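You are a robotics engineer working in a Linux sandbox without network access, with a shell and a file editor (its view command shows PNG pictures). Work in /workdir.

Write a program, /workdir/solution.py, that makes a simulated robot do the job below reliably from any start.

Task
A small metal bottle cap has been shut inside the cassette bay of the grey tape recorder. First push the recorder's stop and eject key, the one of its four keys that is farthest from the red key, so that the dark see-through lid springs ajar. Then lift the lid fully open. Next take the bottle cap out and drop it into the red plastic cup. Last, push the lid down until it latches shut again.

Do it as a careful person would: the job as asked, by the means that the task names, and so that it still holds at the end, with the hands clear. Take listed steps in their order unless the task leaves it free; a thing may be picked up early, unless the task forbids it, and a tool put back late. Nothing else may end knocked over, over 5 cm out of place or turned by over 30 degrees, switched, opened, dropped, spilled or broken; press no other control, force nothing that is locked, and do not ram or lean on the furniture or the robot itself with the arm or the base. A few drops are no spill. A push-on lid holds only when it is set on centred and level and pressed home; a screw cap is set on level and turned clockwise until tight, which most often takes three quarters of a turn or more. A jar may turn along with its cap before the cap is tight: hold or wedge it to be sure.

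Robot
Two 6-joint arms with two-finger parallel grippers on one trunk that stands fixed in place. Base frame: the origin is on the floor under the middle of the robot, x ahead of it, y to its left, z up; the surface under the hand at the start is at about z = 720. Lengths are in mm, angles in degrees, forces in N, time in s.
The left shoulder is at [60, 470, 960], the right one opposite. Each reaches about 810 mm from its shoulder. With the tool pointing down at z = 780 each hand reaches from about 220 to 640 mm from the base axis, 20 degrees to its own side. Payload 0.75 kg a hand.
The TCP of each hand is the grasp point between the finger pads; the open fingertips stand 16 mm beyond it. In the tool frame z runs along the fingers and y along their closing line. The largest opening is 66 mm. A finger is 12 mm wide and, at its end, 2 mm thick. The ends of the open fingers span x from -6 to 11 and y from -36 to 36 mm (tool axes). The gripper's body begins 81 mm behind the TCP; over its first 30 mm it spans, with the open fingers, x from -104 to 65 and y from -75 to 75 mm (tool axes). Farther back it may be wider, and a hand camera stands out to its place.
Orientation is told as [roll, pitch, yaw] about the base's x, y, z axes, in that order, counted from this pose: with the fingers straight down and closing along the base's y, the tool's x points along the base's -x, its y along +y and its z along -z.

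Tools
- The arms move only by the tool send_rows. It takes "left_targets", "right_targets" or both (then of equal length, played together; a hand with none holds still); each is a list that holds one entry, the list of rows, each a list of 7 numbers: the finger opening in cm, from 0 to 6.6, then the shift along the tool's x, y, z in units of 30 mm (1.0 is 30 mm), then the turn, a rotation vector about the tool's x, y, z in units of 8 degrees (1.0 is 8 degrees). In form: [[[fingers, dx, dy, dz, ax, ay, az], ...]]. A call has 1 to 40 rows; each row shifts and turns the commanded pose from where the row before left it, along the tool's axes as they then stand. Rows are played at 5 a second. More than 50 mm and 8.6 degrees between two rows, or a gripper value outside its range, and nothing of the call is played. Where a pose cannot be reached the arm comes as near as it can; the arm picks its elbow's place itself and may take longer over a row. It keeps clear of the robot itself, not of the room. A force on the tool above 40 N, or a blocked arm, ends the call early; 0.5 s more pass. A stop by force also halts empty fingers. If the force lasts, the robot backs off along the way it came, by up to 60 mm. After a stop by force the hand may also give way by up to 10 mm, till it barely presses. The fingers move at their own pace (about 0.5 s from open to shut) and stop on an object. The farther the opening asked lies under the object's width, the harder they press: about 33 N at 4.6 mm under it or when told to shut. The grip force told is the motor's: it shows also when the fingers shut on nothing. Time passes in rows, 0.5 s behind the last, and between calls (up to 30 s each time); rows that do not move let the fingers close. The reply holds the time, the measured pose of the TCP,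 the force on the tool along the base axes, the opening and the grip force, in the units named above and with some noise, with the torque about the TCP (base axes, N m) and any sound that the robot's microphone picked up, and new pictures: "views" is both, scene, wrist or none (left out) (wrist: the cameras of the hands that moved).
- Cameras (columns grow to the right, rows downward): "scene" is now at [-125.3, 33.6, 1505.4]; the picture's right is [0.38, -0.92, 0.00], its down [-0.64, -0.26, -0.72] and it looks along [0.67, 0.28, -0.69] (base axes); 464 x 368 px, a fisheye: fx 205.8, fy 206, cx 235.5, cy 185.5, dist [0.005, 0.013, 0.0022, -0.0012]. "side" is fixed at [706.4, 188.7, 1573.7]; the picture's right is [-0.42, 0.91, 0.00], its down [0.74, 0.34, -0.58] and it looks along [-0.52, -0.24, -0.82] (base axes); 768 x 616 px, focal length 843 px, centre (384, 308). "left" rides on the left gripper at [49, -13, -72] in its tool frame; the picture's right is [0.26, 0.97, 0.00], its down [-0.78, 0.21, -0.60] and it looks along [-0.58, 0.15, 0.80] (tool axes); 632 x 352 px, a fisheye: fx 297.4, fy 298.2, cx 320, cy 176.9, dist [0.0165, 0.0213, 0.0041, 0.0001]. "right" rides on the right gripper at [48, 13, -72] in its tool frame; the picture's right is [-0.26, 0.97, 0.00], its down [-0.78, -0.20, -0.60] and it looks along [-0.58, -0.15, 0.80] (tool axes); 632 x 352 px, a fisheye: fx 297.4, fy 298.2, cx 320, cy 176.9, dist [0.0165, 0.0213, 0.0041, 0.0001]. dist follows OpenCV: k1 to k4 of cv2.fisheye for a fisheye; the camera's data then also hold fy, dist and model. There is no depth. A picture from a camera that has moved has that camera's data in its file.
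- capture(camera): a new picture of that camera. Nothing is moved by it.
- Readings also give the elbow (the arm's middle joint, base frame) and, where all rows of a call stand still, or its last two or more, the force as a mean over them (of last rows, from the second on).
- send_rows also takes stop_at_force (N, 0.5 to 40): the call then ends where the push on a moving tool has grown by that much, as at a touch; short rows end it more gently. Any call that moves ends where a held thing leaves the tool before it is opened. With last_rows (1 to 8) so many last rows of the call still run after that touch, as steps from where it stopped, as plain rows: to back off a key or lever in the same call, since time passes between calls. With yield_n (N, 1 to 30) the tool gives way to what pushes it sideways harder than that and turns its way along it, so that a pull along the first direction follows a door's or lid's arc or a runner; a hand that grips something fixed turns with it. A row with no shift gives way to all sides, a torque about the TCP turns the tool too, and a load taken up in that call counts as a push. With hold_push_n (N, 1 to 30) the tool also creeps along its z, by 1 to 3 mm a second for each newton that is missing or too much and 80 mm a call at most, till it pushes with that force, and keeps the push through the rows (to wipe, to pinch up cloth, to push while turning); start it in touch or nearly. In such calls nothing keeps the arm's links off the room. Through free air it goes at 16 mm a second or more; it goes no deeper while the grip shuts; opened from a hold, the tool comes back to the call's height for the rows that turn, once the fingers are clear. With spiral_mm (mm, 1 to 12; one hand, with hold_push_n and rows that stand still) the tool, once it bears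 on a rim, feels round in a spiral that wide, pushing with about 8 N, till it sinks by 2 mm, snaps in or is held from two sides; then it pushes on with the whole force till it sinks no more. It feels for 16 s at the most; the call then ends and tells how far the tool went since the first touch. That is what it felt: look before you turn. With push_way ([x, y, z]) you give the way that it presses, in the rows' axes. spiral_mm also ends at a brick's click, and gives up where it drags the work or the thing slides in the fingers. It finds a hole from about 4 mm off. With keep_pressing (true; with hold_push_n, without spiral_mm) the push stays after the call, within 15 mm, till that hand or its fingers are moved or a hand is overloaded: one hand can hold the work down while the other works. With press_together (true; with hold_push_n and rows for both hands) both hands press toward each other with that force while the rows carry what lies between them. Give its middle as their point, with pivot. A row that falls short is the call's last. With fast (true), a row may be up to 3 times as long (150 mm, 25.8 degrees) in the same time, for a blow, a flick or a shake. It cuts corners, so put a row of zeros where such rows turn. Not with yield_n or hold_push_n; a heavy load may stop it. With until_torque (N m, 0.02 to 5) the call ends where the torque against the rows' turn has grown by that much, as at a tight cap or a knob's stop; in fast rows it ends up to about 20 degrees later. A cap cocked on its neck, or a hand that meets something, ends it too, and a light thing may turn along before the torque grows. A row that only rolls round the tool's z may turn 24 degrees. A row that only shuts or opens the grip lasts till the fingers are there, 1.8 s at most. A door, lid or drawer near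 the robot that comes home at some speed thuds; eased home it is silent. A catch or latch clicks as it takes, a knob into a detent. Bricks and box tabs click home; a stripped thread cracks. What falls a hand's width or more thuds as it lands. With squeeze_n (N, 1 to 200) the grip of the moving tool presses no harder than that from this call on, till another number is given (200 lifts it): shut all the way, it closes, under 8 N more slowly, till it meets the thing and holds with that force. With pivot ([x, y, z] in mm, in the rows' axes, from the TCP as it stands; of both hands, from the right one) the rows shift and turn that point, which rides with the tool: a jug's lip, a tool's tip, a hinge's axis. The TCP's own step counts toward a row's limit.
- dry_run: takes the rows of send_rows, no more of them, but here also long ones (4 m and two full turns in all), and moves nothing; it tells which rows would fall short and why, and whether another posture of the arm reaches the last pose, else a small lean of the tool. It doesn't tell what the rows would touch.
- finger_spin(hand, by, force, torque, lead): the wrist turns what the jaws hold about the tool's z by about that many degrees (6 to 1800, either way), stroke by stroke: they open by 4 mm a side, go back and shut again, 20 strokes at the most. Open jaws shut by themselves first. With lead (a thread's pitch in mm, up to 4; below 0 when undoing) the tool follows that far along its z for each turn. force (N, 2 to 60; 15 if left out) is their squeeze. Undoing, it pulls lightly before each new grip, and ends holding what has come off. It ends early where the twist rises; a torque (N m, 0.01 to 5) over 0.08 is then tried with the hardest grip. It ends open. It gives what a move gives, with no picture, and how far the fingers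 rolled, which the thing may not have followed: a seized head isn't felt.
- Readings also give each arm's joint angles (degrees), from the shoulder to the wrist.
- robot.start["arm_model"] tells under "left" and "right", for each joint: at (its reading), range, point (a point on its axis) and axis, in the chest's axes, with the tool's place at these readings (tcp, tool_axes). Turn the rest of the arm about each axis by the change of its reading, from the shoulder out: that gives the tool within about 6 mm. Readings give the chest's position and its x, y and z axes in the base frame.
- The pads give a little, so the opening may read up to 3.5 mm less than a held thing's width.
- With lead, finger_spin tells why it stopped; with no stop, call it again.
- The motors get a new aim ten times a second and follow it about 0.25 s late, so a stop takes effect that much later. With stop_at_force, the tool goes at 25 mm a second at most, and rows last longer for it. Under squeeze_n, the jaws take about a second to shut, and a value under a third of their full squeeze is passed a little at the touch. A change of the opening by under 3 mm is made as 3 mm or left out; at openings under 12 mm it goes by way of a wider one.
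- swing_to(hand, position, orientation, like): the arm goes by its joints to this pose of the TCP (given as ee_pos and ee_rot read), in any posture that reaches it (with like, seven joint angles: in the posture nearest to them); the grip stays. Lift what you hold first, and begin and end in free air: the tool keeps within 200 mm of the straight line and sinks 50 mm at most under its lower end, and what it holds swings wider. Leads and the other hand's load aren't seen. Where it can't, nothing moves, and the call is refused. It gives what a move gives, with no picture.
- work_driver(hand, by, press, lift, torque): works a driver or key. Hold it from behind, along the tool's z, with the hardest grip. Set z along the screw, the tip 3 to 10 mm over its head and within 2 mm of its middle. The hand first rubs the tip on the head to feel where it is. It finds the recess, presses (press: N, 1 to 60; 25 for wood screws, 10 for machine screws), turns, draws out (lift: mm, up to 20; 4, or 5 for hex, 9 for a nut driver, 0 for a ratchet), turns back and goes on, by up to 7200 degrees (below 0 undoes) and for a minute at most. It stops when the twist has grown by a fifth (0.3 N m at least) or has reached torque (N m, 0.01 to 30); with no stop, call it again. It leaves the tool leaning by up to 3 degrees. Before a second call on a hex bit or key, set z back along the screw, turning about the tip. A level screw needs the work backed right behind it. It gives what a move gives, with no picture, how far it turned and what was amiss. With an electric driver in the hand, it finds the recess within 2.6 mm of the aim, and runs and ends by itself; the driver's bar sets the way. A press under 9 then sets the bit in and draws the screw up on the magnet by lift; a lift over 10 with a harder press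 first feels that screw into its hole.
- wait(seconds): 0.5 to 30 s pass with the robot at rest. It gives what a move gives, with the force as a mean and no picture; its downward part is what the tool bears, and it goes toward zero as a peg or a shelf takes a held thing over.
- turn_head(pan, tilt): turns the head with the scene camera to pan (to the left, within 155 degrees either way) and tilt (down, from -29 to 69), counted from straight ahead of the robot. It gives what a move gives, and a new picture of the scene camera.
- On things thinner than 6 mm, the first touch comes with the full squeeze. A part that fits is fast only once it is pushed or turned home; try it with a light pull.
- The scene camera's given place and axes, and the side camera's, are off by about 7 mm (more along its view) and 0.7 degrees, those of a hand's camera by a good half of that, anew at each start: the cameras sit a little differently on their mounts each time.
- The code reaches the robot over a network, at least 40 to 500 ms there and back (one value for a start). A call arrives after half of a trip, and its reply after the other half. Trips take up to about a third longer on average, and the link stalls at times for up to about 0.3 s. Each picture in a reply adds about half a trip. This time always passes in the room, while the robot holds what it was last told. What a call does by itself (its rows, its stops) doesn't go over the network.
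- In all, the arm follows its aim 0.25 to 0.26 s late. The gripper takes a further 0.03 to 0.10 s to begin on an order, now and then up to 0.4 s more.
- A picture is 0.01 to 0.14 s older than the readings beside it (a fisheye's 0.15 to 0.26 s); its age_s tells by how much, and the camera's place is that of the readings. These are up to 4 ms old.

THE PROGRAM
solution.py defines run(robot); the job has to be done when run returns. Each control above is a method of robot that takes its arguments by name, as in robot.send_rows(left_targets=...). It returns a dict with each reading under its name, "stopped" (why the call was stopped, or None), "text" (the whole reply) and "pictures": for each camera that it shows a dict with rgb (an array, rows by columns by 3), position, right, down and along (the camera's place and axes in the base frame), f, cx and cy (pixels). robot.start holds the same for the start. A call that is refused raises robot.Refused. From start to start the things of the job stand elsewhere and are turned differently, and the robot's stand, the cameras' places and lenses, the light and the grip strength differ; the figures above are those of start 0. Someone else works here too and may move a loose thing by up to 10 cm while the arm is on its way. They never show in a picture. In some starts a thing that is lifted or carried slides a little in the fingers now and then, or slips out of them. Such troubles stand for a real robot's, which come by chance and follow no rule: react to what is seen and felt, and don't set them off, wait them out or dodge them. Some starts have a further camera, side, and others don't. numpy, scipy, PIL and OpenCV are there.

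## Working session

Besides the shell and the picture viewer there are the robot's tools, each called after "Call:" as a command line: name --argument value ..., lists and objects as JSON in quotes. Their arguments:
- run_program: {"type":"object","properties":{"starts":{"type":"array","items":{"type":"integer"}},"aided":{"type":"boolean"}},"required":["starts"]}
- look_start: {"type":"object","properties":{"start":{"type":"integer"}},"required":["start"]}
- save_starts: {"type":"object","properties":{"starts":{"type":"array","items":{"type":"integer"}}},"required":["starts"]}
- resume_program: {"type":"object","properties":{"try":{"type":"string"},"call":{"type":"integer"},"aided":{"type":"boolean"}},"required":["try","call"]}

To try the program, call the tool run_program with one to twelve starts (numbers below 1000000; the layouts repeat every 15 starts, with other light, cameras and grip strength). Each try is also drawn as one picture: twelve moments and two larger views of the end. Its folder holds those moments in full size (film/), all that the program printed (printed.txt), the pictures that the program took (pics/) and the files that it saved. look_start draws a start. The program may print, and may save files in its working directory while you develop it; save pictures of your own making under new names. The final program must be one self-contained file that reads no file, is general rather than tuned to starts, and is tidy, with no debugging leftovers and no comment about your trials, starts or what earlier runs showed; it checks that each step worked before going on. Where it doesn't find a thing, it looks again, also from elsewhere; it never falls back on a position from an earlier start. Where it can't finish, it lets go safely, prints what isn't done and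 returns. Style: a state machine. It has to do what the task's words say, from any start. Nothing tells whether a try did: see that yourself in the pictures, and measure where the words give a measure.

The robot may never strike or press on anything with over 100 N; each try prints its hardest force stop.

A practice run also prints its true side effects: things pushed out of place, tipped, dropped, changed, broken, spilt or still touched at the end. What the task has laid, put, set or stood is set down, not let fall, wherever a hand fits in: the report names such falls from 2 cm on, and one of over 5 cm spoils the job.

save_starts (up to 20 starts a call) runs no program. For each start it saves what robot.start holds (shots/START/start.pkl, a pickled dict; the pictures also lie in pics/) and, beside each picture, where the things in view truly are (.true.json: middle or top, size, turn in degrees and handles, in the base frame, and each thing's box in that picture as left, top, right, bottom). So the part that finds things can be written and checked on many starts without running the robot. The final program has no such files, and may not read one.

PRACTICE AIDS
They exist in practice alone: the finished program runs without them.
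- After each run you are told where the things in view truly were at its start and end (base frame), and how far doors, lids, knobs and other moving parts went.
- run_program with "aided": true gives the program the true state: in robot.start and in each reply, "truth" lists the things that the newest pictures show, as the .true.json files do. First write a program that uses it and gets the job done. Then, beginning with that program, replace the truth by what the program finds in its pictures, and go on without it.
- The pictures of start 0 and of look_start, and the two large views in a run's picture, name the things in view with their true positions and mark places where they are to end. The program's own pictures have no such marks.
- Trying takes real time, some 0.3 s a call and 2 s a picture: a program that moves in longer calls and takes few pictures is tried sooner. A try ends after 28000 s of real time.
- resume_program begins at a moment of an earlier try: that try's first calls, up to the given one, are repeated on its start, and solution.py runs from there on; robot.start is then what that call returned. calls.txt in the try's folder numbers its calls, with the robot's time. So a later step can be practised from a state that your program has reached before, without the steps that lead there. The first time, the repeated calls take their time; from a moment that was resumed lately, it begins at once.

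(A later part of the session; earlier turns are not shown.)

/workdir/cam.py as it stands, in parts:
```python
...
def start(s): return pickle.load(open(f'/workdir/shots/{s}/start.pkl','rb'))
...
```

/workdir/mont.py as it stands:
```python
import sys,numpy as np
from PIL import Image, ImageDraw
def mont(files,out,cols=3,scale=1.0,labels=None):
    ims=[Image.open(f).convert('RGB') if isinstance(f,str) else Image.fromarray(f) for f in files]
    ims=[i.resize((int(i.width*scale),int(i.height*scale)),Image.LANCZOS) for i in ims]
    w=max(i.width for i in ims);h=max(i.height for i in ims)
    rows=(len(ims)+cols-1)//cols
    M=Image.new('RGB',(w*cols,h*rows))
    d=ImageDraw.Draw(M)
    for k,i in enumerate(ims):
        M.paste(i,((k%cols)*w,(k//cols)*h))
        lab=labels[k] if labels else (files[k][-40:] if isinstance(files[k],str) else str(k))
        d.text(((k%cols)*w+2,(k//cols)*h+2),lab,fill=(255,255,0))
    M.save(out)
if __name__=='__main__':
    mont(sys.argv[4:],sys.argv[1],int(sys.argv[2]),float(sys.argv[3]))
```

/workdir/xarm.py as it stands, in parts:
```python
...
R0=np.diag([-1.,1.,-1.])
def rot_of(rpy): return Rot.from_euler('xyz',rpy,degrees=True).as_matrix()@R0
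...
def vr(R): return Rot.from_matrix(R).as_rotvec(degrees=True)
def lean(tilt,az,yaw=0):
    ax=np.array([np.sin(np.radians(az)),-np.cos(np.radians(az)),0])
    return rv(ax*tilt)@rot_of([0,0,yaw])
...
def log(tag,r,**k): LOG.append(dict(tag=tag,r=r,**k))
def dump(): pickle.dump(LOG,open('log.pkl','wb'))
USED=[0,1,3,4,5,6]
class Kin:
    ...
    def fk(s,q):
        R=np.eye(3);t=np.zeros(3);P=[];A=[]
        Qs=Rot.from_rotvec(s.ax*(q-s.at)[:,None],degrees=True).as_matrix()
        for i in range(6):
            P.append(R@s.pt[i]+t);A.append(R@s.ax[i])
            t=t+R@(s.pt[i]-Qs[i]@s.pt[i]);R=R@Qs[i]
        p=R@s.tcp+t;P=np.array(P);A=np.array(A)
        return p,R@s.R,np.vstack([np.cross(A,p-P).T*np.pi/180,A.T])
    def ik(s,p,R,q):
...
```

View /workdir/v/a.png

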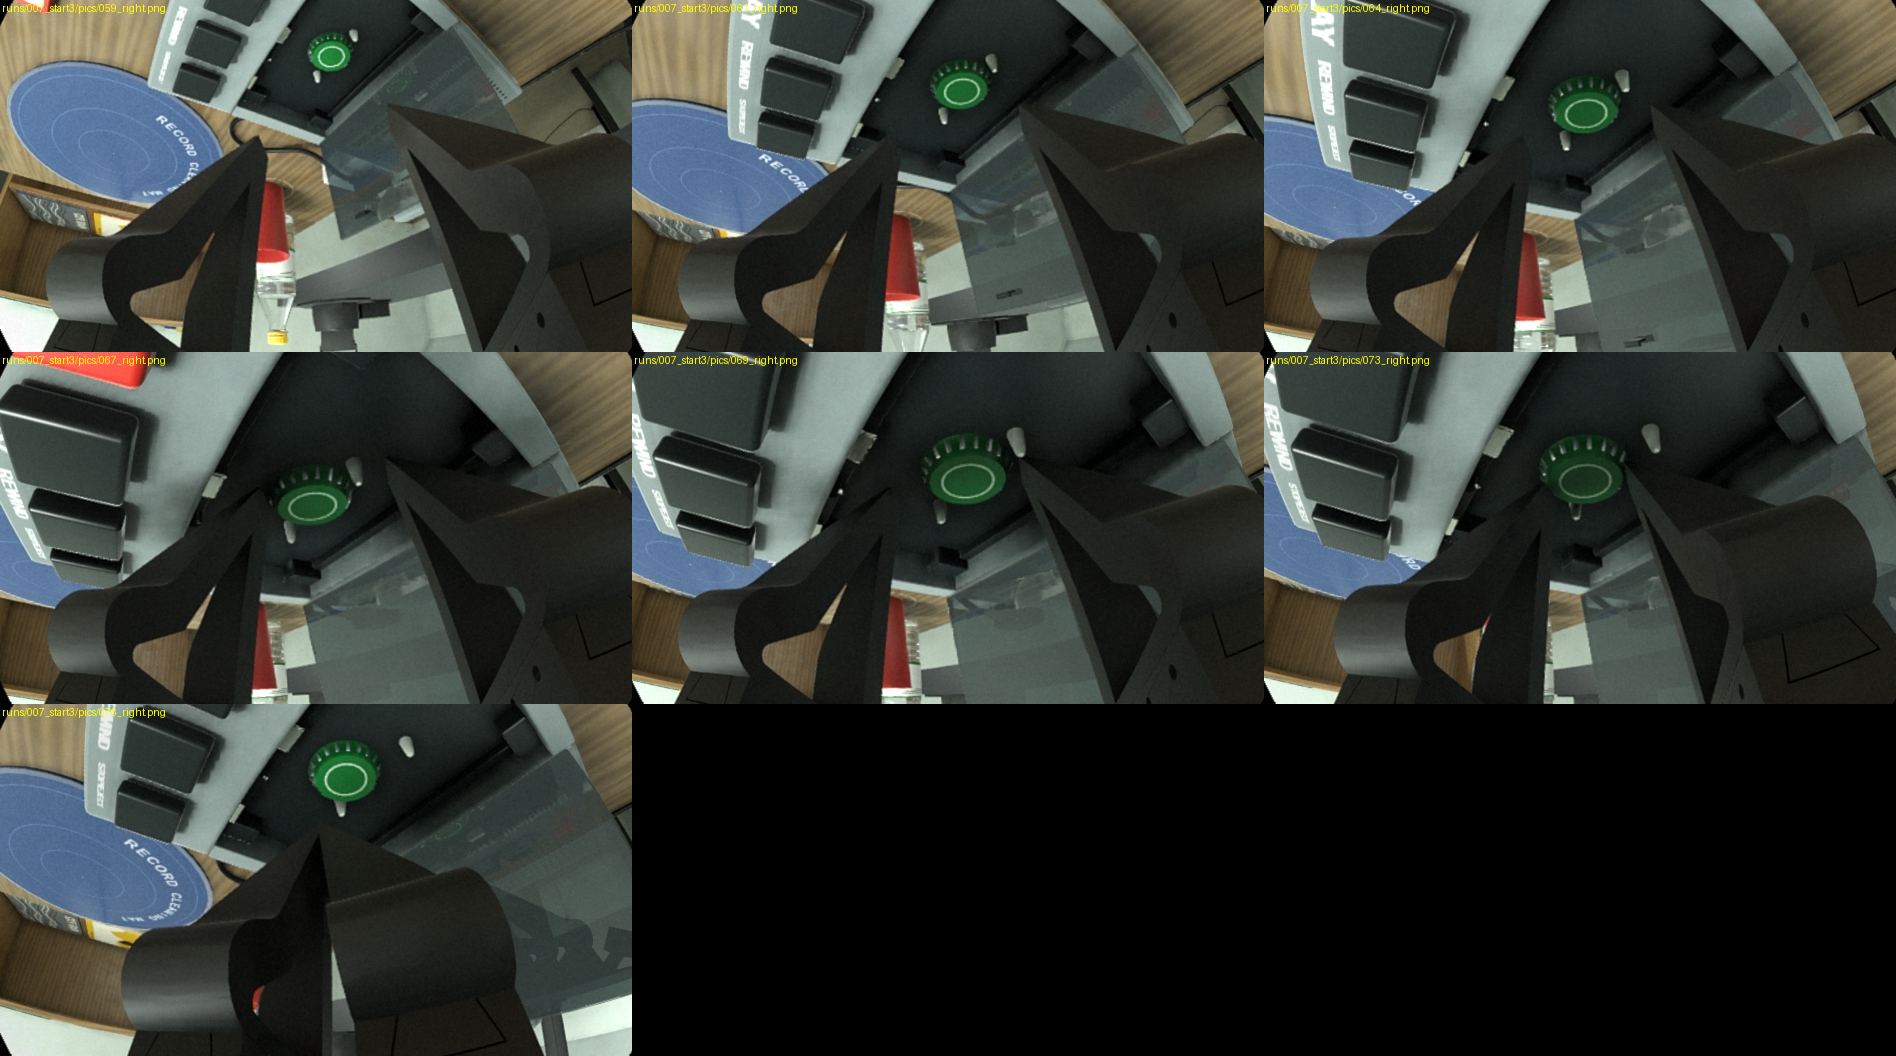

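```bash
cd /workdir; cat > t4.py <<'EOF'
import pickle
from xarm import *
from cam import start
s=start(3); K=Kin(s,'right')
print(s['arm_model']['right'])
for f in('runs/005_start3/log.pkl','runs/007_start3/log.pkl'):
  for e in pickle.load(open(f,'rb')):
    r=e['r']
    if 'cmd' in e:
        q=np.array(r['right_joint angles'])[USED]; p,R,J=K.fk(q)
        print(e['tag'],q,(p-r['right_ee_pos']).round(1),vr(R@rot_of(r['right_ee_rot']).T).round(2))
EOF
python3 t4.py | cut -c1-1200
```

```text
{'at': [50.54, 9.3, 0.0, 82.98, 0.01, 88.31, 50.54], 'range': [[-175.0, 175.0], [-104.0, 70.0], [0.0, 0.0], [2.0, 178.0], [-175.0, 175.0], [-105.0, 126.0], [-175.0, 175.0]], 'point': [[60.0, -470.0, -48.1], [60.0, -470.0, 0.0], [60.0, -470.0, 0.0], [128.2, -387.2, 286.4], [255.2, -232.9, 278.5], [318.7, -155.7, 274.5], [318.0, -156.6, 169.7]], 'axis': [[0.0, 0.0, 1.0], [-0.7721, 0.6355, 0.0], [0.0, 0.0, 0.0], [-0.7721, 0.6355, 0.0], [0.635, 0.7715, -0.0399], [-0.7721, 0.6355, 0.0002], [-0.0067, -0.0078, -0.9999]], 'slides': [False, False, False, False, False, False, False], 'tcp': [317.4, -157.3, 74.7], 'tool_axes': [[-1.0, 0.0007, 0.0059], [0.0007, 1.0, -0.0078], [-0.0059, -0.0078, -1.0]]}
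left away [50.5  9.3 83.   0.  88.2 50.5] [ 0.1 -0.2  0.1] [ 0.02 -0.03 -0.04]
survey [42.4 23.8 72.8  0.2 83.  42.3] [-0.3  0.3  0.5] [ 0.02 -0.01  0.04]
overkey [ 35.   55.9  48.3   6.9  54.7 -17.8] [ 0.1 -0.3  0.1] [0.06 0.01 0.01]
overkey+ [ 35.   56.6  47.    7.   55.1 -18. ] [-0.3 -0.  -0.3] [-0.01  0.04  0.02]
overkey+ [ 34.9  56.6  47.7   7.   55.8 -17.8] [-0.1 -0.4 -0.6] [-0.05  0.06 -0.07]
overkey+ [ 34.9  56.6  47.3   6.9  55.4 -17.8] [ 0.2 -0.4 -0.3] [-0.04  0.01  0.01]
down [ 35.2  58.2  47.8   6.7  53.  -18. ] [-0.3  0.4  0.5] [-0.06 -0.02  0.02]
press [ 34.9  58.4  48.7   7.9  51.3 -18.9] [ 0.1 -0.3 -0.2] [0.04 0.02 0.02]
up [ 35.   53.6  44.6   6.5  60.5 -17.2] [-0.3  0.5 -0.2] [-0.02 -0.04 -0.01]
overtab [ 38.6  46.   60.9 -10.9  62.1  42.4] [-0.4  0.1  0. ] [-0.   -0.03  0.02]
overtab+ [ 38.6  46.   59.9 -10.1  62.7  42.8] [ 0.1 -0.2 -0.1] [-0.03  0.01 -0.05]
overtab+ [ 38.6  46.2  60.  -10.2  62.   42.2] [-0.1 -0.6 -0.4] [-0.09  0.06 -0.05]
overtab+ [ 38.6  46.2  60.7 -11.1  62.3  42.9] [ 0.1 -0.4 -0.4] [-0.06 -0.01 -0.11]
overtab [ 38.2  49.3  59.  -10.5  60.2  42.4] [-0.3  0.3  0.1] [-0.01  0.    0.06]
attab [ 38.   50.6  58.5 -10.5  59.4  42.4] [-0.2  0.  -0.7] [ 0.02  0.04 -0.  ]
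grip [ 37.7  50.8  58.6 -10.6  59.1  42.7] [-0.5  0.2 -0.2] [ 0.04 -0.   -0.01]
arc25 [ 39.5  45.   67.7 -16.8  52.   48.2] [ 0.3 -0.1  0.1] [ 0.07 -0.05 -0.02]
arc40 [ 42.2  38.4  77.9 -25.5  45.6  57.9] [0.5 0.  0.3] [ 0.12 -0.   -0.08]
arc55 [ 45.5  33.5  87.  -38.3  40.6  71.2] [-0.1  0.2  0.6] [ 0.1  -0.01  0.07]
arc70 [ 49.2  29.9  95.3 -53.9  38.5  88.6] [ 0.1 -0.1  0. ] [ 0.06  0.02 -0.11]
arc85 [ 53.4  27.9 102.4 -69.2  39.9 106.2] [ 0.1 -0.   0.1] [0.03 0.02 0.01]
arc98 [ 57.5  27.9 107.7 -81.5  43.7 121. ] [ 0.2 -0.4 -0.5] [-0.06  0.08  0.03]
release [ 57.3  27.9 107.8 -81.7  43.6 121.4] [ 0.1 -0.2 -0.1] [-0.02 -0.03 -0.04]
away [ 60.   19.7 107.8 -72.6  45.7 109.5] [0.  0.2 0.3] [ 0.11 -0.02  0.02]
look [ 33.9  41.9  53.    4.2  81.9 -46.3] [0.1 0.5 0.1] [ 0.05 -0.11  0.05]
look [ 33.3  45.2  53.9   4.3  78.4 -57.4] [0.1 0.4 0.4] [ 0.06 -0.09 -0.03]
look [ 34.7  47.4  45.4  -0.3  87.  -95.4] [-0.2  0.1  0.3] [ 0.01  0.04 -0.03]
look [ 22.4  29.7  65.    0.   85.6 -67.6] [-0.3 -0.2 -0.6] [-0.07  0.08 -0.04]
above [  24.8   66.1   18.    23.   103.4 -108.5] [ 0.1 -0.6 -0.4] [-0.05  0.03  0.02]
above [  26.7   63.5   34.    22.8   91.4 -110.7] [-0.5  0.5 -0.1] [0.07 0.03 0.01]
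above [  27.9   62.6   40.4   22.4   86.1 -112.1] [-0.6 -0.2 -0.4] [ 0.02  0.07 -0.03]
above [  28.    64.5   41.2   23.    84.8 -113. ] [-0.3  0.1 -0. ] [0.11 0.02 0.  ]
down [  29.4   63.    43.6   23.    80.7 -113.2] [0.1 0.1 0.4] [ 0.11 -0.01 -0.06]
grip [  29.5   62.6   44.1   22.9   80.1 -113.4] [-0.4  0.2 -0.1] [-0.03 -0.02  0.06]
lift [  29.1   62.2   38.6   22.9   83.9 -113. ] [-0.1 -0.1 -0. ] [-0.04 -0.07 -0.03]
```

```bash
cd /workdir; cat > e6.py <<'EOF'
def run(robot):
  try: run1(robot)
  finally: dump()
def rpy(R): return [float(v) for v in Rot.from_matrix(R@R0.T).as_euler('xyz',degrees=True)]
def run1(robot):
    log('start',robot.start)
    r=robot.swing_to(hand='left',position=[330,330,1100],orientation=[0,0,0]); print(r['text'][:600])
    K=Kin(robot.start,'right'); q=np.array(robot.start['right_joint angles'])[USED]
    p,R=np.array([400,-180,1000.]),lean(0,0,0)
    r=robot.swing_to(hand='right',position=list(p),orientation=rpy(R),like=robot.start['right_joint angles']); print(r['text'][:1200])
    S=dict(p=p,R=R,q=K.ik(p,R,q))
    def meas(r): return K.ik(np.array(r['right_ee_pos']),rot_of(r['right_ee_rot']),S['q'])
    print('after swing',(S['q']-meas(r)).round(2))
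    def goq(q1,n,tag,hold=0):
        rows=[]
        for k in range(1,n+1):
            p2,R2=K.fk(S['q']+(q1-S['q'])*k/n)[:2]; Rc=S['R']
            rows.append([6.6,*(Rc.T@(p2-S['p'])/30),*(vr(Rc.T@R2)/8)]); S['p'],S['R']=p2,R2
        rows+=[[6.6,0,0,0,0,0,0]]*hold
        S['q']=q1.copy()
        r=robot.send_rows(right_targets=[[[float(v) for v in x] for x in rows]])
        qm=meas(r); print('%-8s'%tag,qm.round(2),(q1-qm).round(2),r['stopped'] or ''); log(tag,r,q=q1.copy(),qm=qm)
    for name,p,R in(('survey',[400,-180,1000],lean(0,0,0)),('key',[570,-80,900],lean(22,50,50)),('cap',[510,-130,900],lean(24,137,137)),('near',[440,-180,880],lean(24,137,137)),('cup',[400,100,1000],lean(38,60,180))):
        q0=K.ik(np.array(p,float),R,S['q'])
        goq(q0,max(8,int(np.abs(q0-S['q']).max()/4)),name)
        for sg in(np.array([1,1,-1,1,1,1.]),np.array([-1,1,-1,-1,-1,1.])):
            goq(q0-sg*3,4,'-3');goq(q0,4,'+3'); goq(q0+sg*.5,1,'+.5'); goq(q0+sg*.5,1,'wait',hold=5); goq(q0+sg*.7,1,'+.2'); goq(q0+sg*3,1,'+2.3f')
            goq(q0,4,'-3'); goq(q0-sg*.5,1,'-.5'); goq(q0-sg*.5,1,'wait',hold=5); goq(q0-sg*.7,1,'-.2')
EOF
cat xarm.py e6.py > solution.py
```

```text
(no output)
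```

Call:
run_program --starts '[0,1,3]' --aided true

```text
start 0: the program ran to its end; ended at 161 s after 107 calls; force stops 0; side effects: none; picture: runs/008_start0/film.png
truly, at the start (base frame, mm): tape stop and eject button middle [532.0, -79.0, 777.0], slid to -0.0 (shut 0.0, open 4.0); cassette lid middle [466.0, -130.0, 775.0], turned to -0.0 degrees (shut 0.0, open 100.0); plastic cup middle [311.0, 112.0, 770.0], turned 136.0 degrees; lid middle [320.0, 220.0, 930.0], turned 90.0 degrees; recorder plug middle [310.0, -10.0, 754.0], turned 90.0 degrees; water bottle middle [320.0, 220.0, 826.0], turned 90.0 degrees; recorder cord middle [426.0, 2.0, 733.0]; tape record button middle [532.0, -181.0, 777.0], slid to -0.0 (shut 0.0, open 4.0); tape recorder middle [440.0, -130.0, 746.0], turned 90.0 degrees; headphones middle [466.0, -385.0, 758.0], turned -90.0 degrees; tape play button middle [532.0, -147.0, 777.0], slid to -0.0 (shut 0.0, open 4.0); tape rewind button middle [532.0, -113.0, 777.0], slid to -0.0 (shut 0.0, open 4.0); flight case plug middle [310.0, -500.0, 754.0], turned 90.0 degrees; record cleaning mat middle [600.0, 135.0, 721.0], turned 90.0 degrees
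truly, at the end (base frame, mm): tape stop and eject button middle [532.0, -79.0, 777.0], slid to -0.0 (shut 0.0, open 4.0); cassette lid middle [466.0, -130.0, 775.0], turned to -0.0 degrees (shut 0.0, open 100.0); plastic cup middle [311.0, 112.0, 770.0], turned 136.0 degrees; lid middle [320.0, 220.0, 930.0], turned 90.0 degrees; water bottle middle [320.0, 220.0, 826.0], turned 90.0 degrees; recorder plug middle [310.0, -10.0, 754.0], turned 90.0 degrees; recorder cord middle [426.0, 2.0, 733.0]; tape rewind button middle [532.0, -113.0, 777.0], slid to -0.0 (shut 0.0, open 4.0); record cleaning mat middle [600.0, 135.0, 721.0], turned 90.0 degrees; tape recorder middle [440.0, -130.0, 746.0], turned 90.0 degrees; tape play button middle [532.0, -147.0, 777.0], slid to -0.0 (shut 0.0, open 4.0); tape record button middle [532.0, -181.0, 777.0], slid to -0.0 (shut 0.0, open 4.0); cassette middle [690.0, -110.0, 725.0], turned 81.0 degrees
truly, parts that move: tape stop and eject button slides from 0 (shut) to 4 (open) mm: -0 at the start, -0 to -0 on the way, -0 at the end; cassette lid turns from 0 (shut) to 100 (open) degrees: -0 at the start, -0 to -0 on the way, -0 at the end; tape record button slides from 0 (shut) to 4 (open) mm: -0 at the start, -0 to -0 on the way, -0 at the end; tape play button slides from 0 (shut) to 4 (open) mm: -0 at the start, -0 to -0 on the way, -0 at the end; tape rewind button slides from 0 (shut) to 4 (open) mm: -0 at the start, -0 to -0 on the way, -0 at the end
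6 -113.06] [-0.11 -0.38 -0.73  0.   -0.17  0.24] 
-3       [  27.89   37.15   77.13   22.82   77.08 -115.59] [ 0.23 -2.55 -0.09  0.35  0.5  -0.22] 
-.5      [  28.53   36.76   77.49   23.15   77.75 -116.19] [ 0.09 -2.66  0.06  0.51  0.33 -0.12] 
wait     [  28.53   36.72   77.52   23.22   77.85 -116.3 ] [ 0.1  -2.62  0.03  0.45  0.23 -0.01] 
-.2      [  28.67   36.53   77.72   23.5    78.18 -116.34] [ 0.15 -2.63  0.03  0.36  0.11 -0.17] 
cup      [  58.85   41.7    47.34    0.97   54.62 -120.94] [ 0.16 -0.91  0.13 -0.27 -0.89 -0.29] 
-3       [  56.19   40.91   49.98   -2.11   51.35 -124.16] [-0.17 -3.12  0.49 -0.2  -0.62 -0.08] 
+3       [  59.11   41.81   47.28    0.09   54.1  -121.14] [-0.1  -1.02  0.19  0.6  -0.37 -0.1 ] 
+.5      [  59.54   42.17   46.91    0.65   54.49 -120.71] [-0.03 -0.88  0.06  0.54 -0.26 -0.02] 
wait     [  59.55   42.19   46.73    0.89   54.66 -120.74] [-0.03 -0.9   0.24  0.31 -0.43  0.  ] 
+.2      [  59.67   42.28   46.59    0.98   54.78 -120.58] [ 0.05 -0.8   0.18  0.42 -0.35  0.05] 
+2.3f    [  61.96   45.39   43.04    3.35   57.69 -118.31] [ 0.05 -1.6   1.42  0.34 -0.96  0.08] 
-3       [  59.06   44.18   46.68    0.59   54.45 -121.29] [-0.04 -3.39  0.79  0.1  -0.72  0.05] 
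-.5      [  58.67   43.7    47.3     0.23   53.99 -121.75] [-0.16 -3.42  0.67 -0.04 -0.76  0.02] 
wait     [  58.65   43.54   47.56    0.23   53.76 -121.82] [-0.13 -3.25  0.41 -0.03 -0.53  0.09] 
-.2      [  58.32   43.41   47.64    0.21   53.71 -122.1 ] [-0.01 -3.32  0.52 -0.21 -0.68  0.16] 
-3       [  61.83   41.13   49.91    3.47   56.7  -124.03] [ 0.18 -3.34  0.56  0.23  0.03 -0.2 ] 
+3       [  59.     41.45   47.87    0.93   54.05 -121.56] [ 0.02 -0.66 -0.4  -0.23 -0.32  0.32] 
+.5      [  58.65   41.88   47.64    0.12   53.5  -121.04] [-0.14 -0.59 -0.67  0.08 -0.27  0.31] 
wait     [  58.61   41.98   47.38   -0.01   53.61 -120.98] [-0.09 -0.69 -0.41  0.21 -0.38  0.24] 
+.2      [  58.39   42.32   46.86   -0.02   53.62 -120.82] [-0.07 -0.83 -0.09  0.02 -0.59  0.29] 
+2.3f    [  56.03   44.32   45.2    -2.09   51.19 -118.77] [-0.01 -0.53 -0.73 -0.22 -0.46  0.54] 
-3       [  59.06   43.82   47.44    0.07   53.56 -120.56] [-0.05 -3.03  0.03  0.62  0.17 -0.68] 
-.5      [  59.52   43.32   48.11    0.81   54.05 -121.43] [-0.01 -3.03 -0.14  0.39  0.18 -0.31] 
wait     [  59.54   43.25   48.11    0.73   54.21 -121.37] [-0.02 -2.96 -0.14  0.46  0.02 -0.37] 
-.2      [  59.61   43.24   48.04    1.21   54.68 -121.58] [ 0.1  -3.15  0.13  0.18 -0.25 -0.35]

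start 1: the program ran to its end; ended at 144 s after 107 calls; force stops 0; side effects: none; picture: runs/008_start1/film.png
truly, at the start (base frame, mm): tape stop and eject button middle [582.0, -129.0, 777.0], slid to -0.0 (shut 0.0, open 4.0); cassette lid middle [516.0, -180.0, 775.0], turned to -0.0 degrees (shut 0.0, open 100.0); plastic cup middle [321.0, 56.0, 770.0], turned -172.0 degrees; lid middle [370.0, 170.0, 930.0], turned 90.0 degrees; water bottle middle [370.0, 170.0, 826.0], turned 90.0 degrees; recorder plug middle [360.0, -60.0, 754.0], turned 90.0 degrees; tape recorder middle [490.0, -180.0, 746.0], turned 90.0 degrees; headphones middle [516.0, -435.0, 758.0], turned -90.0 degrees; tape record button middle [582.0, -231.0, 777.0], slid to -0.0 (shut 0.0, open 4.0); tape play button middle [582.0, -197.0, 777.0], slid to -0.0 (shut 0.0, open 4.0); recorder cord middle [476.0, -48.0, 733.0]; tape rewind button middle [582.0, -163.0, 777.0], slid to -0.0 (shut 0.0, open 4.0); flight case plug middle [360.0, -550.0, 754.0], turned 90.0 degrees
truly, at the end (base frame, mm): tape stop and eject button middle [582.0, -129.0, 777.0], slid to -0.0 (shut 0.0, open 4.0); cassette lid middle [516.0, -180.0, 775.0], turned to -0.0 degrees (shut 0.0, open 100.0); plastic cup middle [321.0, 56.0, 770.0], turned -172.0 degrees; lid middle [370.0, 170.0, 930.0], turned 90.0 degrees; water bottle middle [370.0, 170.0, 826.0], turned 90.0 degrees; recorder plug middle [360.0, -60.0, 754.0], turned 90.0 degrees; recorder cord middle [476.0, -48.0, 733.0]; record cleaning mat middle [650.0, 85.0, 721.0], turned 90.0 degrees; tape recorder middle [490.0, -180.0, 746.0], turned 90.0 degrees; tape rewind button middle [582.0, -163.0, 777.0],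 slid to -0.0 (shut 0.0, open 4.0); tape play button middle [582.0, -197.0, 777.0], slid to -0.0 (shut 0.0, open 4.0); tape record button middle [582.0, -231.0, 777.0], slid to -0.0 (shut 0.0, open 4.0)
truly, parts that move: tape stop and eject button slides from 0 (shut) to 4 (open) mm: -0 at the start, -0 to -0 on the way, -0 at the end; cassette lid turns from 0 (shut) to 100 (open) degrees: -0 at the start, -0 to -0 on the way, -0 at the end; tape record button slides from 0 (shut) to 4 (open) mm: -0 at the start, -0 to -0 on the way, -0 at the end; tape play button slides from 0 (shut) to 4 (open) mm: -0 at the start, -0 to -0 on the way, -0 at the end; tape rewind button slides from 0 (shut) to 4 (open) mm: -0 at the start, -0 to -0 on the way, -0 at the end
2 -113.1 ] [-0.25 -0.21 -0.92 -0.1  -0.18  0.24] 
-3       [  27.98   37.06   77.19   22.79   76.95 -115.5 ] [ 0.12 -2.49 -0.06  0.38  0.59 -0.36] 
-.5      [  28.43   36.81   77.39   23.32   77.74 -115.94] [ 0.17 -2.74  0.24  0.36  0.3  -0.42] 
wait     [  28.55   36.74   77.45   23.3    77.78 -116.  ] [ 0.05 -2.67  0.18  0.38  0.27 -0.35] 
-.2      [  28.67   36.67   77.44   23.48   78.15 -116.01] [ 0.13 -2.8   0.39  0.39  0.09 -0.55] 
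cup      [  58.88   41.61   47.79    0.79   54.22 -121.14] [ 0.12 -0.9  -0.11 -0.06 -0.61 -0.12] 
-3       [  56.23   40.9    50.31   -2.46   50.99 -123.7 ] [-0.24 -3.2   0.36  0.19 -0.38 -0.56] 
+3       [  58.83   40.81   48.93    0.42   52.97 -121.45] [ 0.17 -0.11 -1.26  0.31  0.64  0.19] 
+.5      [  59.37   41.61   48.19    0.88   53.72 -120.85] [ 0.13 -0.41 -1.02  0.35  0.39  0.09] 
wait     [  59.38   41.74   47.9     0.97   53.92 -120.84] [ 0.12 -0.54 -0.73  0.26  0.19  0.08] 
+.2      [  59.52   42.1    47.36    1.24   54.41 -120.61] [ 0.18 -0.69 -0.39  0.19 -0.1   0.05] 
+2.3f    [  61.94   44.36   45.03    3.2    56.67 -118.18] [ 0.06 -0.66 -0.36  0.53 -0.07 -0.08] 
-3       [  59.14   44.04   47.34    0.81   53.88 -121.03] [-0.14 -3.34  0.33 -0.09 -0.27 -0.23] 
-.5      [  58.55   43.58   47.68    0.66   53.6  -121.78] [-0.05 -3.37  0.49 -0.43 -0.49  0.02] 
wait     [  58.53   43.51   47.75    0.68   53.61 -121.81] [-0.03 -3.31  0.42 -0.45 -0.5   0.05] 
-.2      [  58.38   43.     48.67    0.29   52.71 -122.07] [-0.08 -3.   -0.3  -0.26  0.2   0.11] 
-3       [  61.91   40.8    50.49    3.23   56.47 -123.81] [ 0.09 -3.1   0.19  0.5   0.14 -0.45] 
+3       [  59.15   41.49   47.9     0.93   54.23 -121.75] [-0.15 -0.79 -0.23 -0.2  -0.62  0.49] 
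+.5      [  58.62   42.08   47.19    0.18   53.78 -120.96] [-0.12 -0.87 -0.02  0.05 -0.67  0.2 ] 
wait     [  58.63   42.2    47.01   -0.07   53.8  -120.71] [-0.13 -0.99  0.16  0.29 -0.69 -0.05] 
+.2      [  58.56   42.4    46.66   -0.34   53.86 -120.55] [-0.26 -0.99  0.31  0.37 -0.95 -0.01] 
+2.3f    [  56.22   44.41   45.04   -2.06   51.25 -118.79] [-0.22 -0.7  -0.37 -0.22 -0.64  0.53] 
-3       [  58.83   44.17   46.92    0.5    53.78 -121.11] [ 0.17 -3.47  0.76  0.23 -0.17 -0.15] 
-.5      [  59.46   43.55   47.74    0.61   54.01 -121.3 ] [ 0.04 -3.35  0.43  0.62  0.1  -0.47] 
wait     [  59.51   43.35   48.04    0.58   54.   -121.32] [-0.01 -3.14  0.13  0.65  0.11 -0.44] 
-.2      [  59.56   43.3    48.11    1.27   54.03 -121.59] [ 0.14 -3.3   0.26  0.16  0.28 -0.37]

start 3: the program ran to its end; ended at 141 s after 107 calls; force stops 0; side effects: none; picture: runs/008_start3/film.png
truly, at the start (base frame, mm): tape stop and eject button middle [582.0, -79.0, 777.0], slid to -0.0 (shut 0.0, open 4.0); cassette lid middle [516.0, -130.0, 775.0], turned to -0.0 degrees (shut 0.0, open 100.0); plastic cup middle [435.0, 133.0, 770.0], turned -88.0 degrees; lid middle [370.0, 220.0, 930.0], turned 90.0 degrees; water bottle middle [370.0, 220.0, 826.0], turned 90.0 degrees; recorder plug middle [360.0, -10.0, 754.0], turned 90.0 degrees; tape recorder middle [490.0, -130.0, 746.0], turned 90.0 degrees; recorder cord middle [476.0, 2.0, 733.0]; tape play button middle [582.0, -147.0, 777.0], slid to -0.0 (shut 0.0, open 4.0); tape record button middle [582.0, -181.0, 777.0], slid to -0.0 (shut 0.0, open 4.0); tape rewind button middle [582.0, -113.0, 777.0], slid to -0.0 (shut 0.0, open 4.0); headphones middle [516.0, -385.0, 758.0], turned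 -90.0 degrees; flight case plug middle [360.0, -500.0, 754.0], turned 90.0 degrees; record cleaning mat middle [650.0, 135.0, 721.0], turned 90.0 degrees
truly, at the end (base frame, mm): tape stop and eject button middle [582.0, -79.0, 777.0], slid to -0.0 (shut 0.0, open 4.0); cassette lid middle [516.0, -130.0, 775.0], turned to -0.0 degrees (shut 0.0, open 100.0); plastic cup middle [435.0, 133.0, 770.0], turned -88.0 degrees; lid middle [370.0, 220.0, 930.0], turned 90.0 degrees; water bottle middle [370.0, 220.0, 826.0], turned 90.0 degrees; recorder plug middle [360.0, -10.0, 754.0], turned 90.0 degrees; recorder cord middle [476.0, 2.0, 733.0]; tape recorder middle [490.0, -130.0, 746.0], turned 90.0 degrees; tape rewind button middle [582.0, -113.0, 777.0], slid to -0.0 (shut 0.0, open 4.0); record cleaning mat middle [650.0, 135.0, 721.0], turned 90.0 degrees; tape play button middle [582.0, -147.0, 777.0], slid to -0.0 (shut 0.0, open 4.0); tape record button middle [582.0, -181.0, 777.0], slid to -0.0 (shut 0.0, open 4.0)
truly, parts that move: tape stop and eject button slides from 0 (shut) to 4 (open) mm: -0 at the start, -0 to -0 on the way, -0 at the end; cassette lid turns from 0 (shut) to 100 (open) degrees: -0 at the start, -0 to -0 on the way, -0 at the end; tape play button slides from 0 (shut) to 4 (open) mm: -0 at the start, -0 to -0 on the way, -0 at the end; tape record button slides from 0 (shut) to 4 (open) mm: -0 at the start, -0 to -0 on the way, -0 at the end; tape rewind button slides from 0 (shut) to 4 (open) mm: -0 at the start, -0 to -0 on the way, -0 at the end
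4 -113.19] [-0.25 -0.09 -1.11 -0.12  0.17  0.37] 
-3       [  27.88   37.48   76.83   22.87   77.43 -115.63] [ 0.23 -2.89  0.21  0.29  0.18 -0.19] 
-.5      [  28.48   36.82   77.49   23.19   77.66 -115.9 ] [ 0.12 -2.72  0.04  0.47  0.45 -0.42] 
wait     [  28.48   36.76   77.56   23.26   77.73 -116.02] [ 0.12 -2.67 -0.02  0.4   0.38 -0.3 ] 
-.2      [  28.68   36.7    77.63   23.51   77.89 -116.18] [ 0.13 -2.81  0.1   0.34  0.42 -0.34] 
cup      [  58.99   41.15   48.4     0.77   54.03 -120.91] [ 0.02 -0.42 -0.84 -0.07 -0.33 -0.34] 
-3       [  56.33   41.1    50.15   -2.6    51.27 -123.77] [-0.32 -3.37  0.4   0.31 -0.57 -0.47] 
+3       [  58.9    40.96   48.57    0.22   53.39 -121.14] [ 0.1  -0.23 -1.02  0.48  0.31 -0.1 ] 
+.5      [  59.31   41.76   47.7     1.07   54.12 -121.04] [ 0.2  -0.53 -0.64  0.13  0.08  0.3 ] 
wait     [  59.38   41.78   47.66    1.02   54.12 -120.96] [ 0.13 -0.55 -0.61  0.18  0.08  0.21] 
+.2      [  59.58   41.86   47.55    1.26   54.46 -120.66] [ 0.13 -0.43 -0.7   0.15 -0.06  0.12] 
+2.3f    [  61.92   44.08   45.46    3.4    56.3  -118.17] [ 0.09 -0.35 -0.91  0.31  0.4  -0.07] 
-3       [  59.21   44.05   47.41    1.03   54.01 -121.03] [-0.2  -3.32  0.14 -0.33 -0.31 -0.21] 
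-.5      [  58.67   43.61   47.95    0.27   53.64 -121.81] [-0.16 -3.38  0.1  -0.07 -0.44  0.06] 
wait     [  58.63   43.55   47.95    0.28   53.57 -121.9 ] [-0.12 -3.32  0.1  -0.07 -0.37  0.15] 
-.2      [  58.42   43.24   48.37    0.28   53.07 -122.14] [-0.12 -3.21 -0.12 -0.27 -0.07  0.19] 
-3       [  61.91   40.96   50.46    3.33   56.61 -123.86] [ 0.1  -3.23  0.1   0.38  0.09 -0.38] 
+3       [  59.2    40.98   48.81    0.79   53.7  -121.61] [-0.2  -0.25 -1.26 -0.08 -0.    0.36] 
+.5      [  58.83   41.54   48.17   -0.06   52.99 -120.68] [-0.32 -0.31 -1.12  0.27  0.21 -0.06] 
wait     [  58.75   41.61   48.04   -0.01   52.97 -120.69] [-0.25 -0.38 -0.99  0.22  0.23 -0.05] 
+.2      [  58.48   41.84   47.68   -0.06   52.97 -120.7 ] [-0.17 -0.41 -0.82  0.06  0.03  0.16] 
+2.3f    [  56.25   44.37   44.8    -2.33   51.59 -118.24] [-0.25 -0.64 -0.24  0.03 -0.89 -0.  ] 
-3       [  58.83   44.2    47.32    0.48   53.86 -121.16] [ 0.17 -3.47  0.23  0.22 -0.16 -0.08] 
-.5      [  59.37   43.57   47.71    0.96   54.37 -121.45] [ 0.13 -3.34  0.34  0.25 -0.17 -0.29] 
wait     [  59.41   43.46   47.87    0.93   54.31 -121.4 ] [ 0.09 -3.23  0.18  0.27 -0.11 -0.34] 
-.2      [  59.68   43.08   48.74    1.06   54.05 -121.63] [ 0.03 -3.05 -0.48  0.34  0.35 -0.31]
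```

```bash
cd /workdir; head -70 runs/008_start3/printed.txt | cut -c1-700
```

```text
t: 1.4
left_ee_pos: [334.3, 325.9, 1091.3]
left_ee_rot: [0.5, 1.1, 0.0]
left_contact_force: [11.4, -6.1, 3.6]
left_moment: [-0.21, -0.26, 0.02]
left_gripper_width: 66.1
left_finger_force: 0.0
left_joint angles: [27.7, -8.4, 0.0, 93.5, 0.1, 96.1, 27.6]
left_elbow: [72.9, 462.9, 1265.0]
right_ee_pos: [317.6, -157.1, 1034.5]
right_ee_rot: [-0.4, 0.3, 0.0]
right_contact_force: [3.6, 4.2, 4.2]
right_moment: [-0.28, 0.17, 0.0]
right_gripper_width: 66.1
right_finger_force: 0.0
right_joint angles: [50.5, 9.3, 0.0, 83.0, 0.0, 88.2, 50.5]
right_elbow: [128.0, -386.9, 1246.0]
chest position: [-0.1, 0.0, 
t: 2.4
left_ee_pos: [333.2, 327.0, 1091.1]
left_ee_rot: [0.6, 1.4, -0.1]
left_contact_force: [10.6, -5.4, 3.3]
left_moment: [-0.23, -0.23, -0.01]
left_gripper_width: 66.1
left_finger_force: 0.0
left_joint angles: [27.6, -8.5, 0.0, 93.6, 0.1, 96.4, 27.4]
left_elbow: [72.9, 462.9, 1265.0]
right_ee_pos: [395.6, -181.1, 995.5]
right_ee_rot: [-0.6, 0.7, 0.0]
right_contact_force: [-12.0, -9.7, -3.2]
right_moment: [-0.19, 0.3, -0.01]
right_gripper_width: 66.1
right_finger_force: 0.0
right_joint angles: [40.7, 17.7, 0.0, 78.5, 0.0, 84.7, 40.7]
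right_elbow: [172.0, -373.0, 1227.9]
chest position: [-0.1, 0.0, 960.0]
chest axes: [[1.0, 0.0, 0.0], [0.0, 1.0, 0.0], [0.0, 0.0, 1.0]]
head pan, tilt: [7.4, 33.3]
after swing [-0.26  0.08 -0.99 -0.   -0.01 -0.26]
survey   [40.61 17.83 78.38  0.04 84.61 40.56] [-0.17 -0.06 -0.86 -0.01  0.14 -0.16] 
-3       [37.76 17.19 80.54 -3.01 81.85 37.88] [-0.32 -2.41 -0.02  0.04 -0.11 -0.48] 
+3       [40.33 18.22 77.82 -0.26 84.89 40.21] [ 0.11 -0.44 -0.31  0.29 -0.15  0.19] 
+.5      [40.75 18.36 77.86  0.52 84.84 40.65] [ 0.2  -0.08 -0.85  0.01  0.4   0.25] 
wait     [40.8  18.42 77.73  0.52 84.91 40.7 ] [ 0.15 -0.14 -0.71  0.01  0.33  0.2 ] 
+.2      [41.01 18.44 77.73  0.52 84.89 40.91] [ 0.14  0.03 -0.92  0.2   0.56  0.19] 
+2.3f    [43.34 20.95 75.32  2.62 87.37 43.17] [ 0.1  -0.17 -0.81  0.41  0.37  0.23] 
-3       [40.52 20.24 77.59  0.25 84.78 40.32] [-0.07 -2.46 -0.07 -0.22 -0.04  0.08] 
-.5      [40.19 19.72 78.07 -0.52 84.4  40.09] [-0.24 -2.44 -0.06  0.04 -0.16 -0.18] 
wait     [40.18 19.68 78.1  -0.59 84.48 40.09] [-0.23 -2.4  -0.08  0.12 -0.24 -0.18] 
-.2      [39.95 19.56 78.27 -0.59 84.28 39.86] [-0.2  -2.49 -0.05 -0.08 -0.24 -0.16] 
-3       [43.14 17.25 80.54  2.92 87.34 37.19] [ 0.31 -2.47 -0.03  0.1   0.4   0.21] 
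+3       [40.49 17.94 78.26  0.29 84.92 39.92] [-0.05 -0.16 -0.74 -0.26 -0.18  0.48] 
+.5      [40.12 18.49 77.73 -0.45 84.49 40.72] [-0.17 -0.22 -0.71 -0.02 -0.24  0.18] 
wait     [40.12 18.56 77.61 -0.66 84.45 40.95] [-0.18 -0.28 -0.6   0.18 -0.21 -0.05] 
+.2      [40.09 18.83 77.18 -0.71 84.4  41.02] [-0.35 -0.35 -0.37  0.04 -0.35  0.08] 
+2.3f    [37.68 20.96 75.3  -2.7  82.06 43.29] [-0.23 -0.19 -0.78 -0.28 -0.32  0.11] 
-3       [40.27 20.28 77.59 -0.21 84.2  40.44] [ 0.17 -2.5  -0.08  0.23  0.54 -0.03] 
-.5      [40.72 19.85 77.93  0.37 84.97 40.11] [ 0.23 -2.58  0.08  0.16  0.27 -0.2 ] 
wait     [40.75 19.84 78.04  0.43 84.96 40.13] [ 0.2  -2.56 -0.02  0.09  0.28 -0.22] 
-.2      [40.88 19.57 78.29  0.76 85.22 39.92] [ 0.26 -2.49 -0.07 -0.03  0.22 -0.22] 
key      [ 35.96  51.03  43.62   5.56  65.71 -15.35] [-0.2  -0.28 -0.86  0.25 -0.45 -0.38] 
-3       [ 32.95  50.98  45.67   2.95  62.73 -18.66] [-0.19 -3.23  0.09 -0.14 -0.47 -0.06] 
+3       [ 35.6   50.95  43.84   5.56  64.84 -16.16] [ 0.16 -0.2  -1.08  0.25  0.42  0.44] 
+.5      [ 36.04  51.43  43.36   6.18  65.31 -15.55] [ 0.22 -0.18 -1.1   0.13  0.45  0.32] 
wait     [ 36.08  51.46  43.33   6.16  65.3  -15.5 ] [ 0.18 -0.21 -1.07  0.15  0.46  0.28] 
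+.2      [ 36.38  51.85  42.74   6.17  65.81 -15.2 ] [ 0.08 -0.4  -0.68  0.34  0.15  0.17] 
+2.3f    [ 38.67  54.25  40.21   8.45  68.38 -12.98] [ 0.09 -0.5  -0.45  0.36 -0.11  0.25] 
-3       [ 35.87  54.19  42.48   6.17  65.59 -15.66] [-0.11 -3.44  0.28 -0.36 -0.33 -0.07] 
-.5      [ 35.56  53.55  43.25   5.24  64.91 -15.96] [-0.3  -3.3   0.01  0.07 -0.15 -0.27] 
wait     [ 35.53  53.35  43.38   5.14  64.96 -15.94] [-0.27 -3.1  -0.12  0.17 -0.19 -0.29] 
```

```bash
cd /workdir; cat > t5.py <<'EOF'
import pickle
from xarm import *
for s in(0,1,3):
  L=pickle.load(open(f'runs/008_start{s}/log.pkl','rb')); K=Kin(L[0]['r'],'right'); L=L[1:]
  rows=[]
  for b in range(5):
    B=L[b*21:(b+1)*21]; off=np.array([e['q']-e['qm'] for e in B]); 
    E=np.array([K.fk(e['qm'])[0]-K.fk(e['q'])[0] for e in B])
    up=[7,8,9,10,17,18,19,20]; dn=[2,3,4,5,12,13,14,15]
    sgA=[2,3,4,5,17,18,19,20]; sgB=[7,8,9,10,12,13,14,15]
    pos=np.array([off[sgA,0].mean(),off[dn,1].mean(),off[up,2].mean(),off[sgA,3].mean(),off[sgA,4].mean(),off[dn,5].mean()])
    neg=np.array([off[sgB,0].mean(),off[up,1].mean(),off[dn,2].mean(),off[sgB,3].mean(),off[sgB,4].mean(),off[up,5].mean()])
    print(s,B[0]['tag'].ljust(7),'mid',((pos+neg)/2).round(2),'half',((pos-neg)/2).round(2),'sd dn',E[2:6].std(0).round(1),E[12:16].std(0).round(1),'up',E[7:11].std(0).round(1))
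EOF
python3 t5.py
```

```text
0 survey  mid [ 0.06 -1.41 -0.2  -0.02  0.01  0.05] half [0.09 1.14 0.53 0.12 0.39 0.25] sd dn [0.3 0.3 0.4] [1.  0.6 0.3] up [0.1 0.2 0.2]
0 key     mid [-0.02 -1.97  0.1   0.1  -0.34 -0.07] half [0.11 1.34 0.4  0.2  0.43 0.2 ] sd dn [0.5 0.4 0.8] [0.5 0.1 0.4] up [0.2 0.2 1.2]
0 cap     mid [-0.04 -1.78 -0.15  0.23  0.02 -0.08] half [0.12 1.26 0.26 0.18 0.32 0.2 ] sd dn [0.5 0.1 0.6] [0.3 0.2 0.7] up [0.5 0.4 1.4]
0 near    mid [-0.02 -1.45 -0.32  0.21  0.07  0.04] half [0.1  1.16 0.36 0.12 0.34 0.15] sd dn [0.6 0.4 0.7] [0.5 0.2 0.3] up [0.2 0.4 0.1]
0 cup     mid [-0.04 -1.99  0.09  0.21 -0.35 -0.02] half [0.03 1.2  0.2  0.23 0.18 0.15] sd dn [0.4 0.3 0.9] [0.4 0.2 0.4] up [0.6 0.3 0.5]
1 survey  mid [ 0.01 -1.31 -0.32 -0.01 -0.06  0.03] half [0.17 1.02 0.36 0.07 0.29 0.27] sd dn [0.  0.2 0.2] [0.3 0.2 0.3] up [0.3 0.2 0.1]
1 key     mid [ 0.04 -1.78 -0.34 -0.05 -0.07  0.14] half [0.17 1.3  0.33 0.08 0.23 0.19] sd dn [0.3 0.4 0.3] [0.5 0.5 0.7] up [0.1 0.5 0.5]
1 cap     mid [-0.   -2.02  0.14  0.17 -0.08 -0.06] half [0.14 1.32 0.41 0.15 0.27 0.25] sd dn [0.2 0.1 0.6] [0.7 0.3 0.4] up [0.4 0.4 1. ]
1 near    mid [-0.03 -1.58 -0.14  0.22  0.06 -0.13] half [0.19 1.15 0.42 0.09 0.3  0.18] sd dn [0.2 0.2 0.3] [1.2 0.2 0.4] up [0.5 0.4 0.2]
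1 cup     mid [-0.   -1.98 -0.04  0.13 -0.16 -0.03] half [0.12 1.3  0.36 0.22 0.34 0.16] sd dn [0.2 0.3 0.9] [0.7 0.2 0.3] up [0.1 0.2 0.2]
3 survey  mid [-0.   -1.35 -0.35  0.05  0.05  0.02] half [0.19 1.14 0.3  0.07 0.26 0.17] sd dn [0.2 0.2 0.2] [0.4 0.7 0.3] up [0.3 0.2 0.2]
3 key     mid [-0.01 -1.81 -0.35  0.04 -0.05  0.  ] half [0.18 1.46 0.42 0.13 0.27 0.23] sd dn [0.1 0.3 0.1] [0.2 0.3 0.2] up [0.2 0.3 0.5]
3 cap     mid [-0.04 -1.94 -0.1   0.21  0.01 -0.03] half [0.17 1.42 0.38 0.23 0.25 0.23] sd dn [0.3 0.1 0.6] [0.6 0.4 1.1] up [0.3 0.1 1.3]
3 near    mid [-0.   -1.51 -0.4   0.16  0.2   0.02] half [0.16 1.24 0.38 0.18 0.24 0.18] sd dn [0.2 0.3 0.3] [0.3 0.3 0.2] up [0.2 0.3 0.4]
3 cup     mid [-0.03 -1.84 -0.42  0.11 -0.03  0.01] half [0.16 1.45 0.48 0.14 0.06 0.11] sd dn [0.3 0.3 0.5] [0.6 0.5 0.5] up [0.5 0.4 0.5]
```

```bash
cd /workdir; cat > t6.py <<'EOF'
from cam import *
from mont import mont
ims=[]
for s in(0,5,9,14):
    a=start(s)['pictures']['right']['rgb']; a=(255*(np.asarray(a)/255.)**.5).astype(np.uint8)
    ims.append(cv2.resize(a[60:,60:],None,fx=1.6,fy=1.6,interpolation=cv2.INTER_CUBIC))
for f in('runs/005_start3/pics/009_right.png','runs/007_start3/pics/059_right.png'):
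    a=cv2.imread(f)[...,::-1];a=(255*(np.asarray(a)/255.)**.5).astype(np.uint8)
    ims.append(cv2.resize(a[60:,60:],None,fx=1.6,fy=1.6,interpolation=cv2.INTER_CUBIC))
mont(ims,'v/a.png',2)
EOF
python3 t6.py
```

```text
(no output)
```

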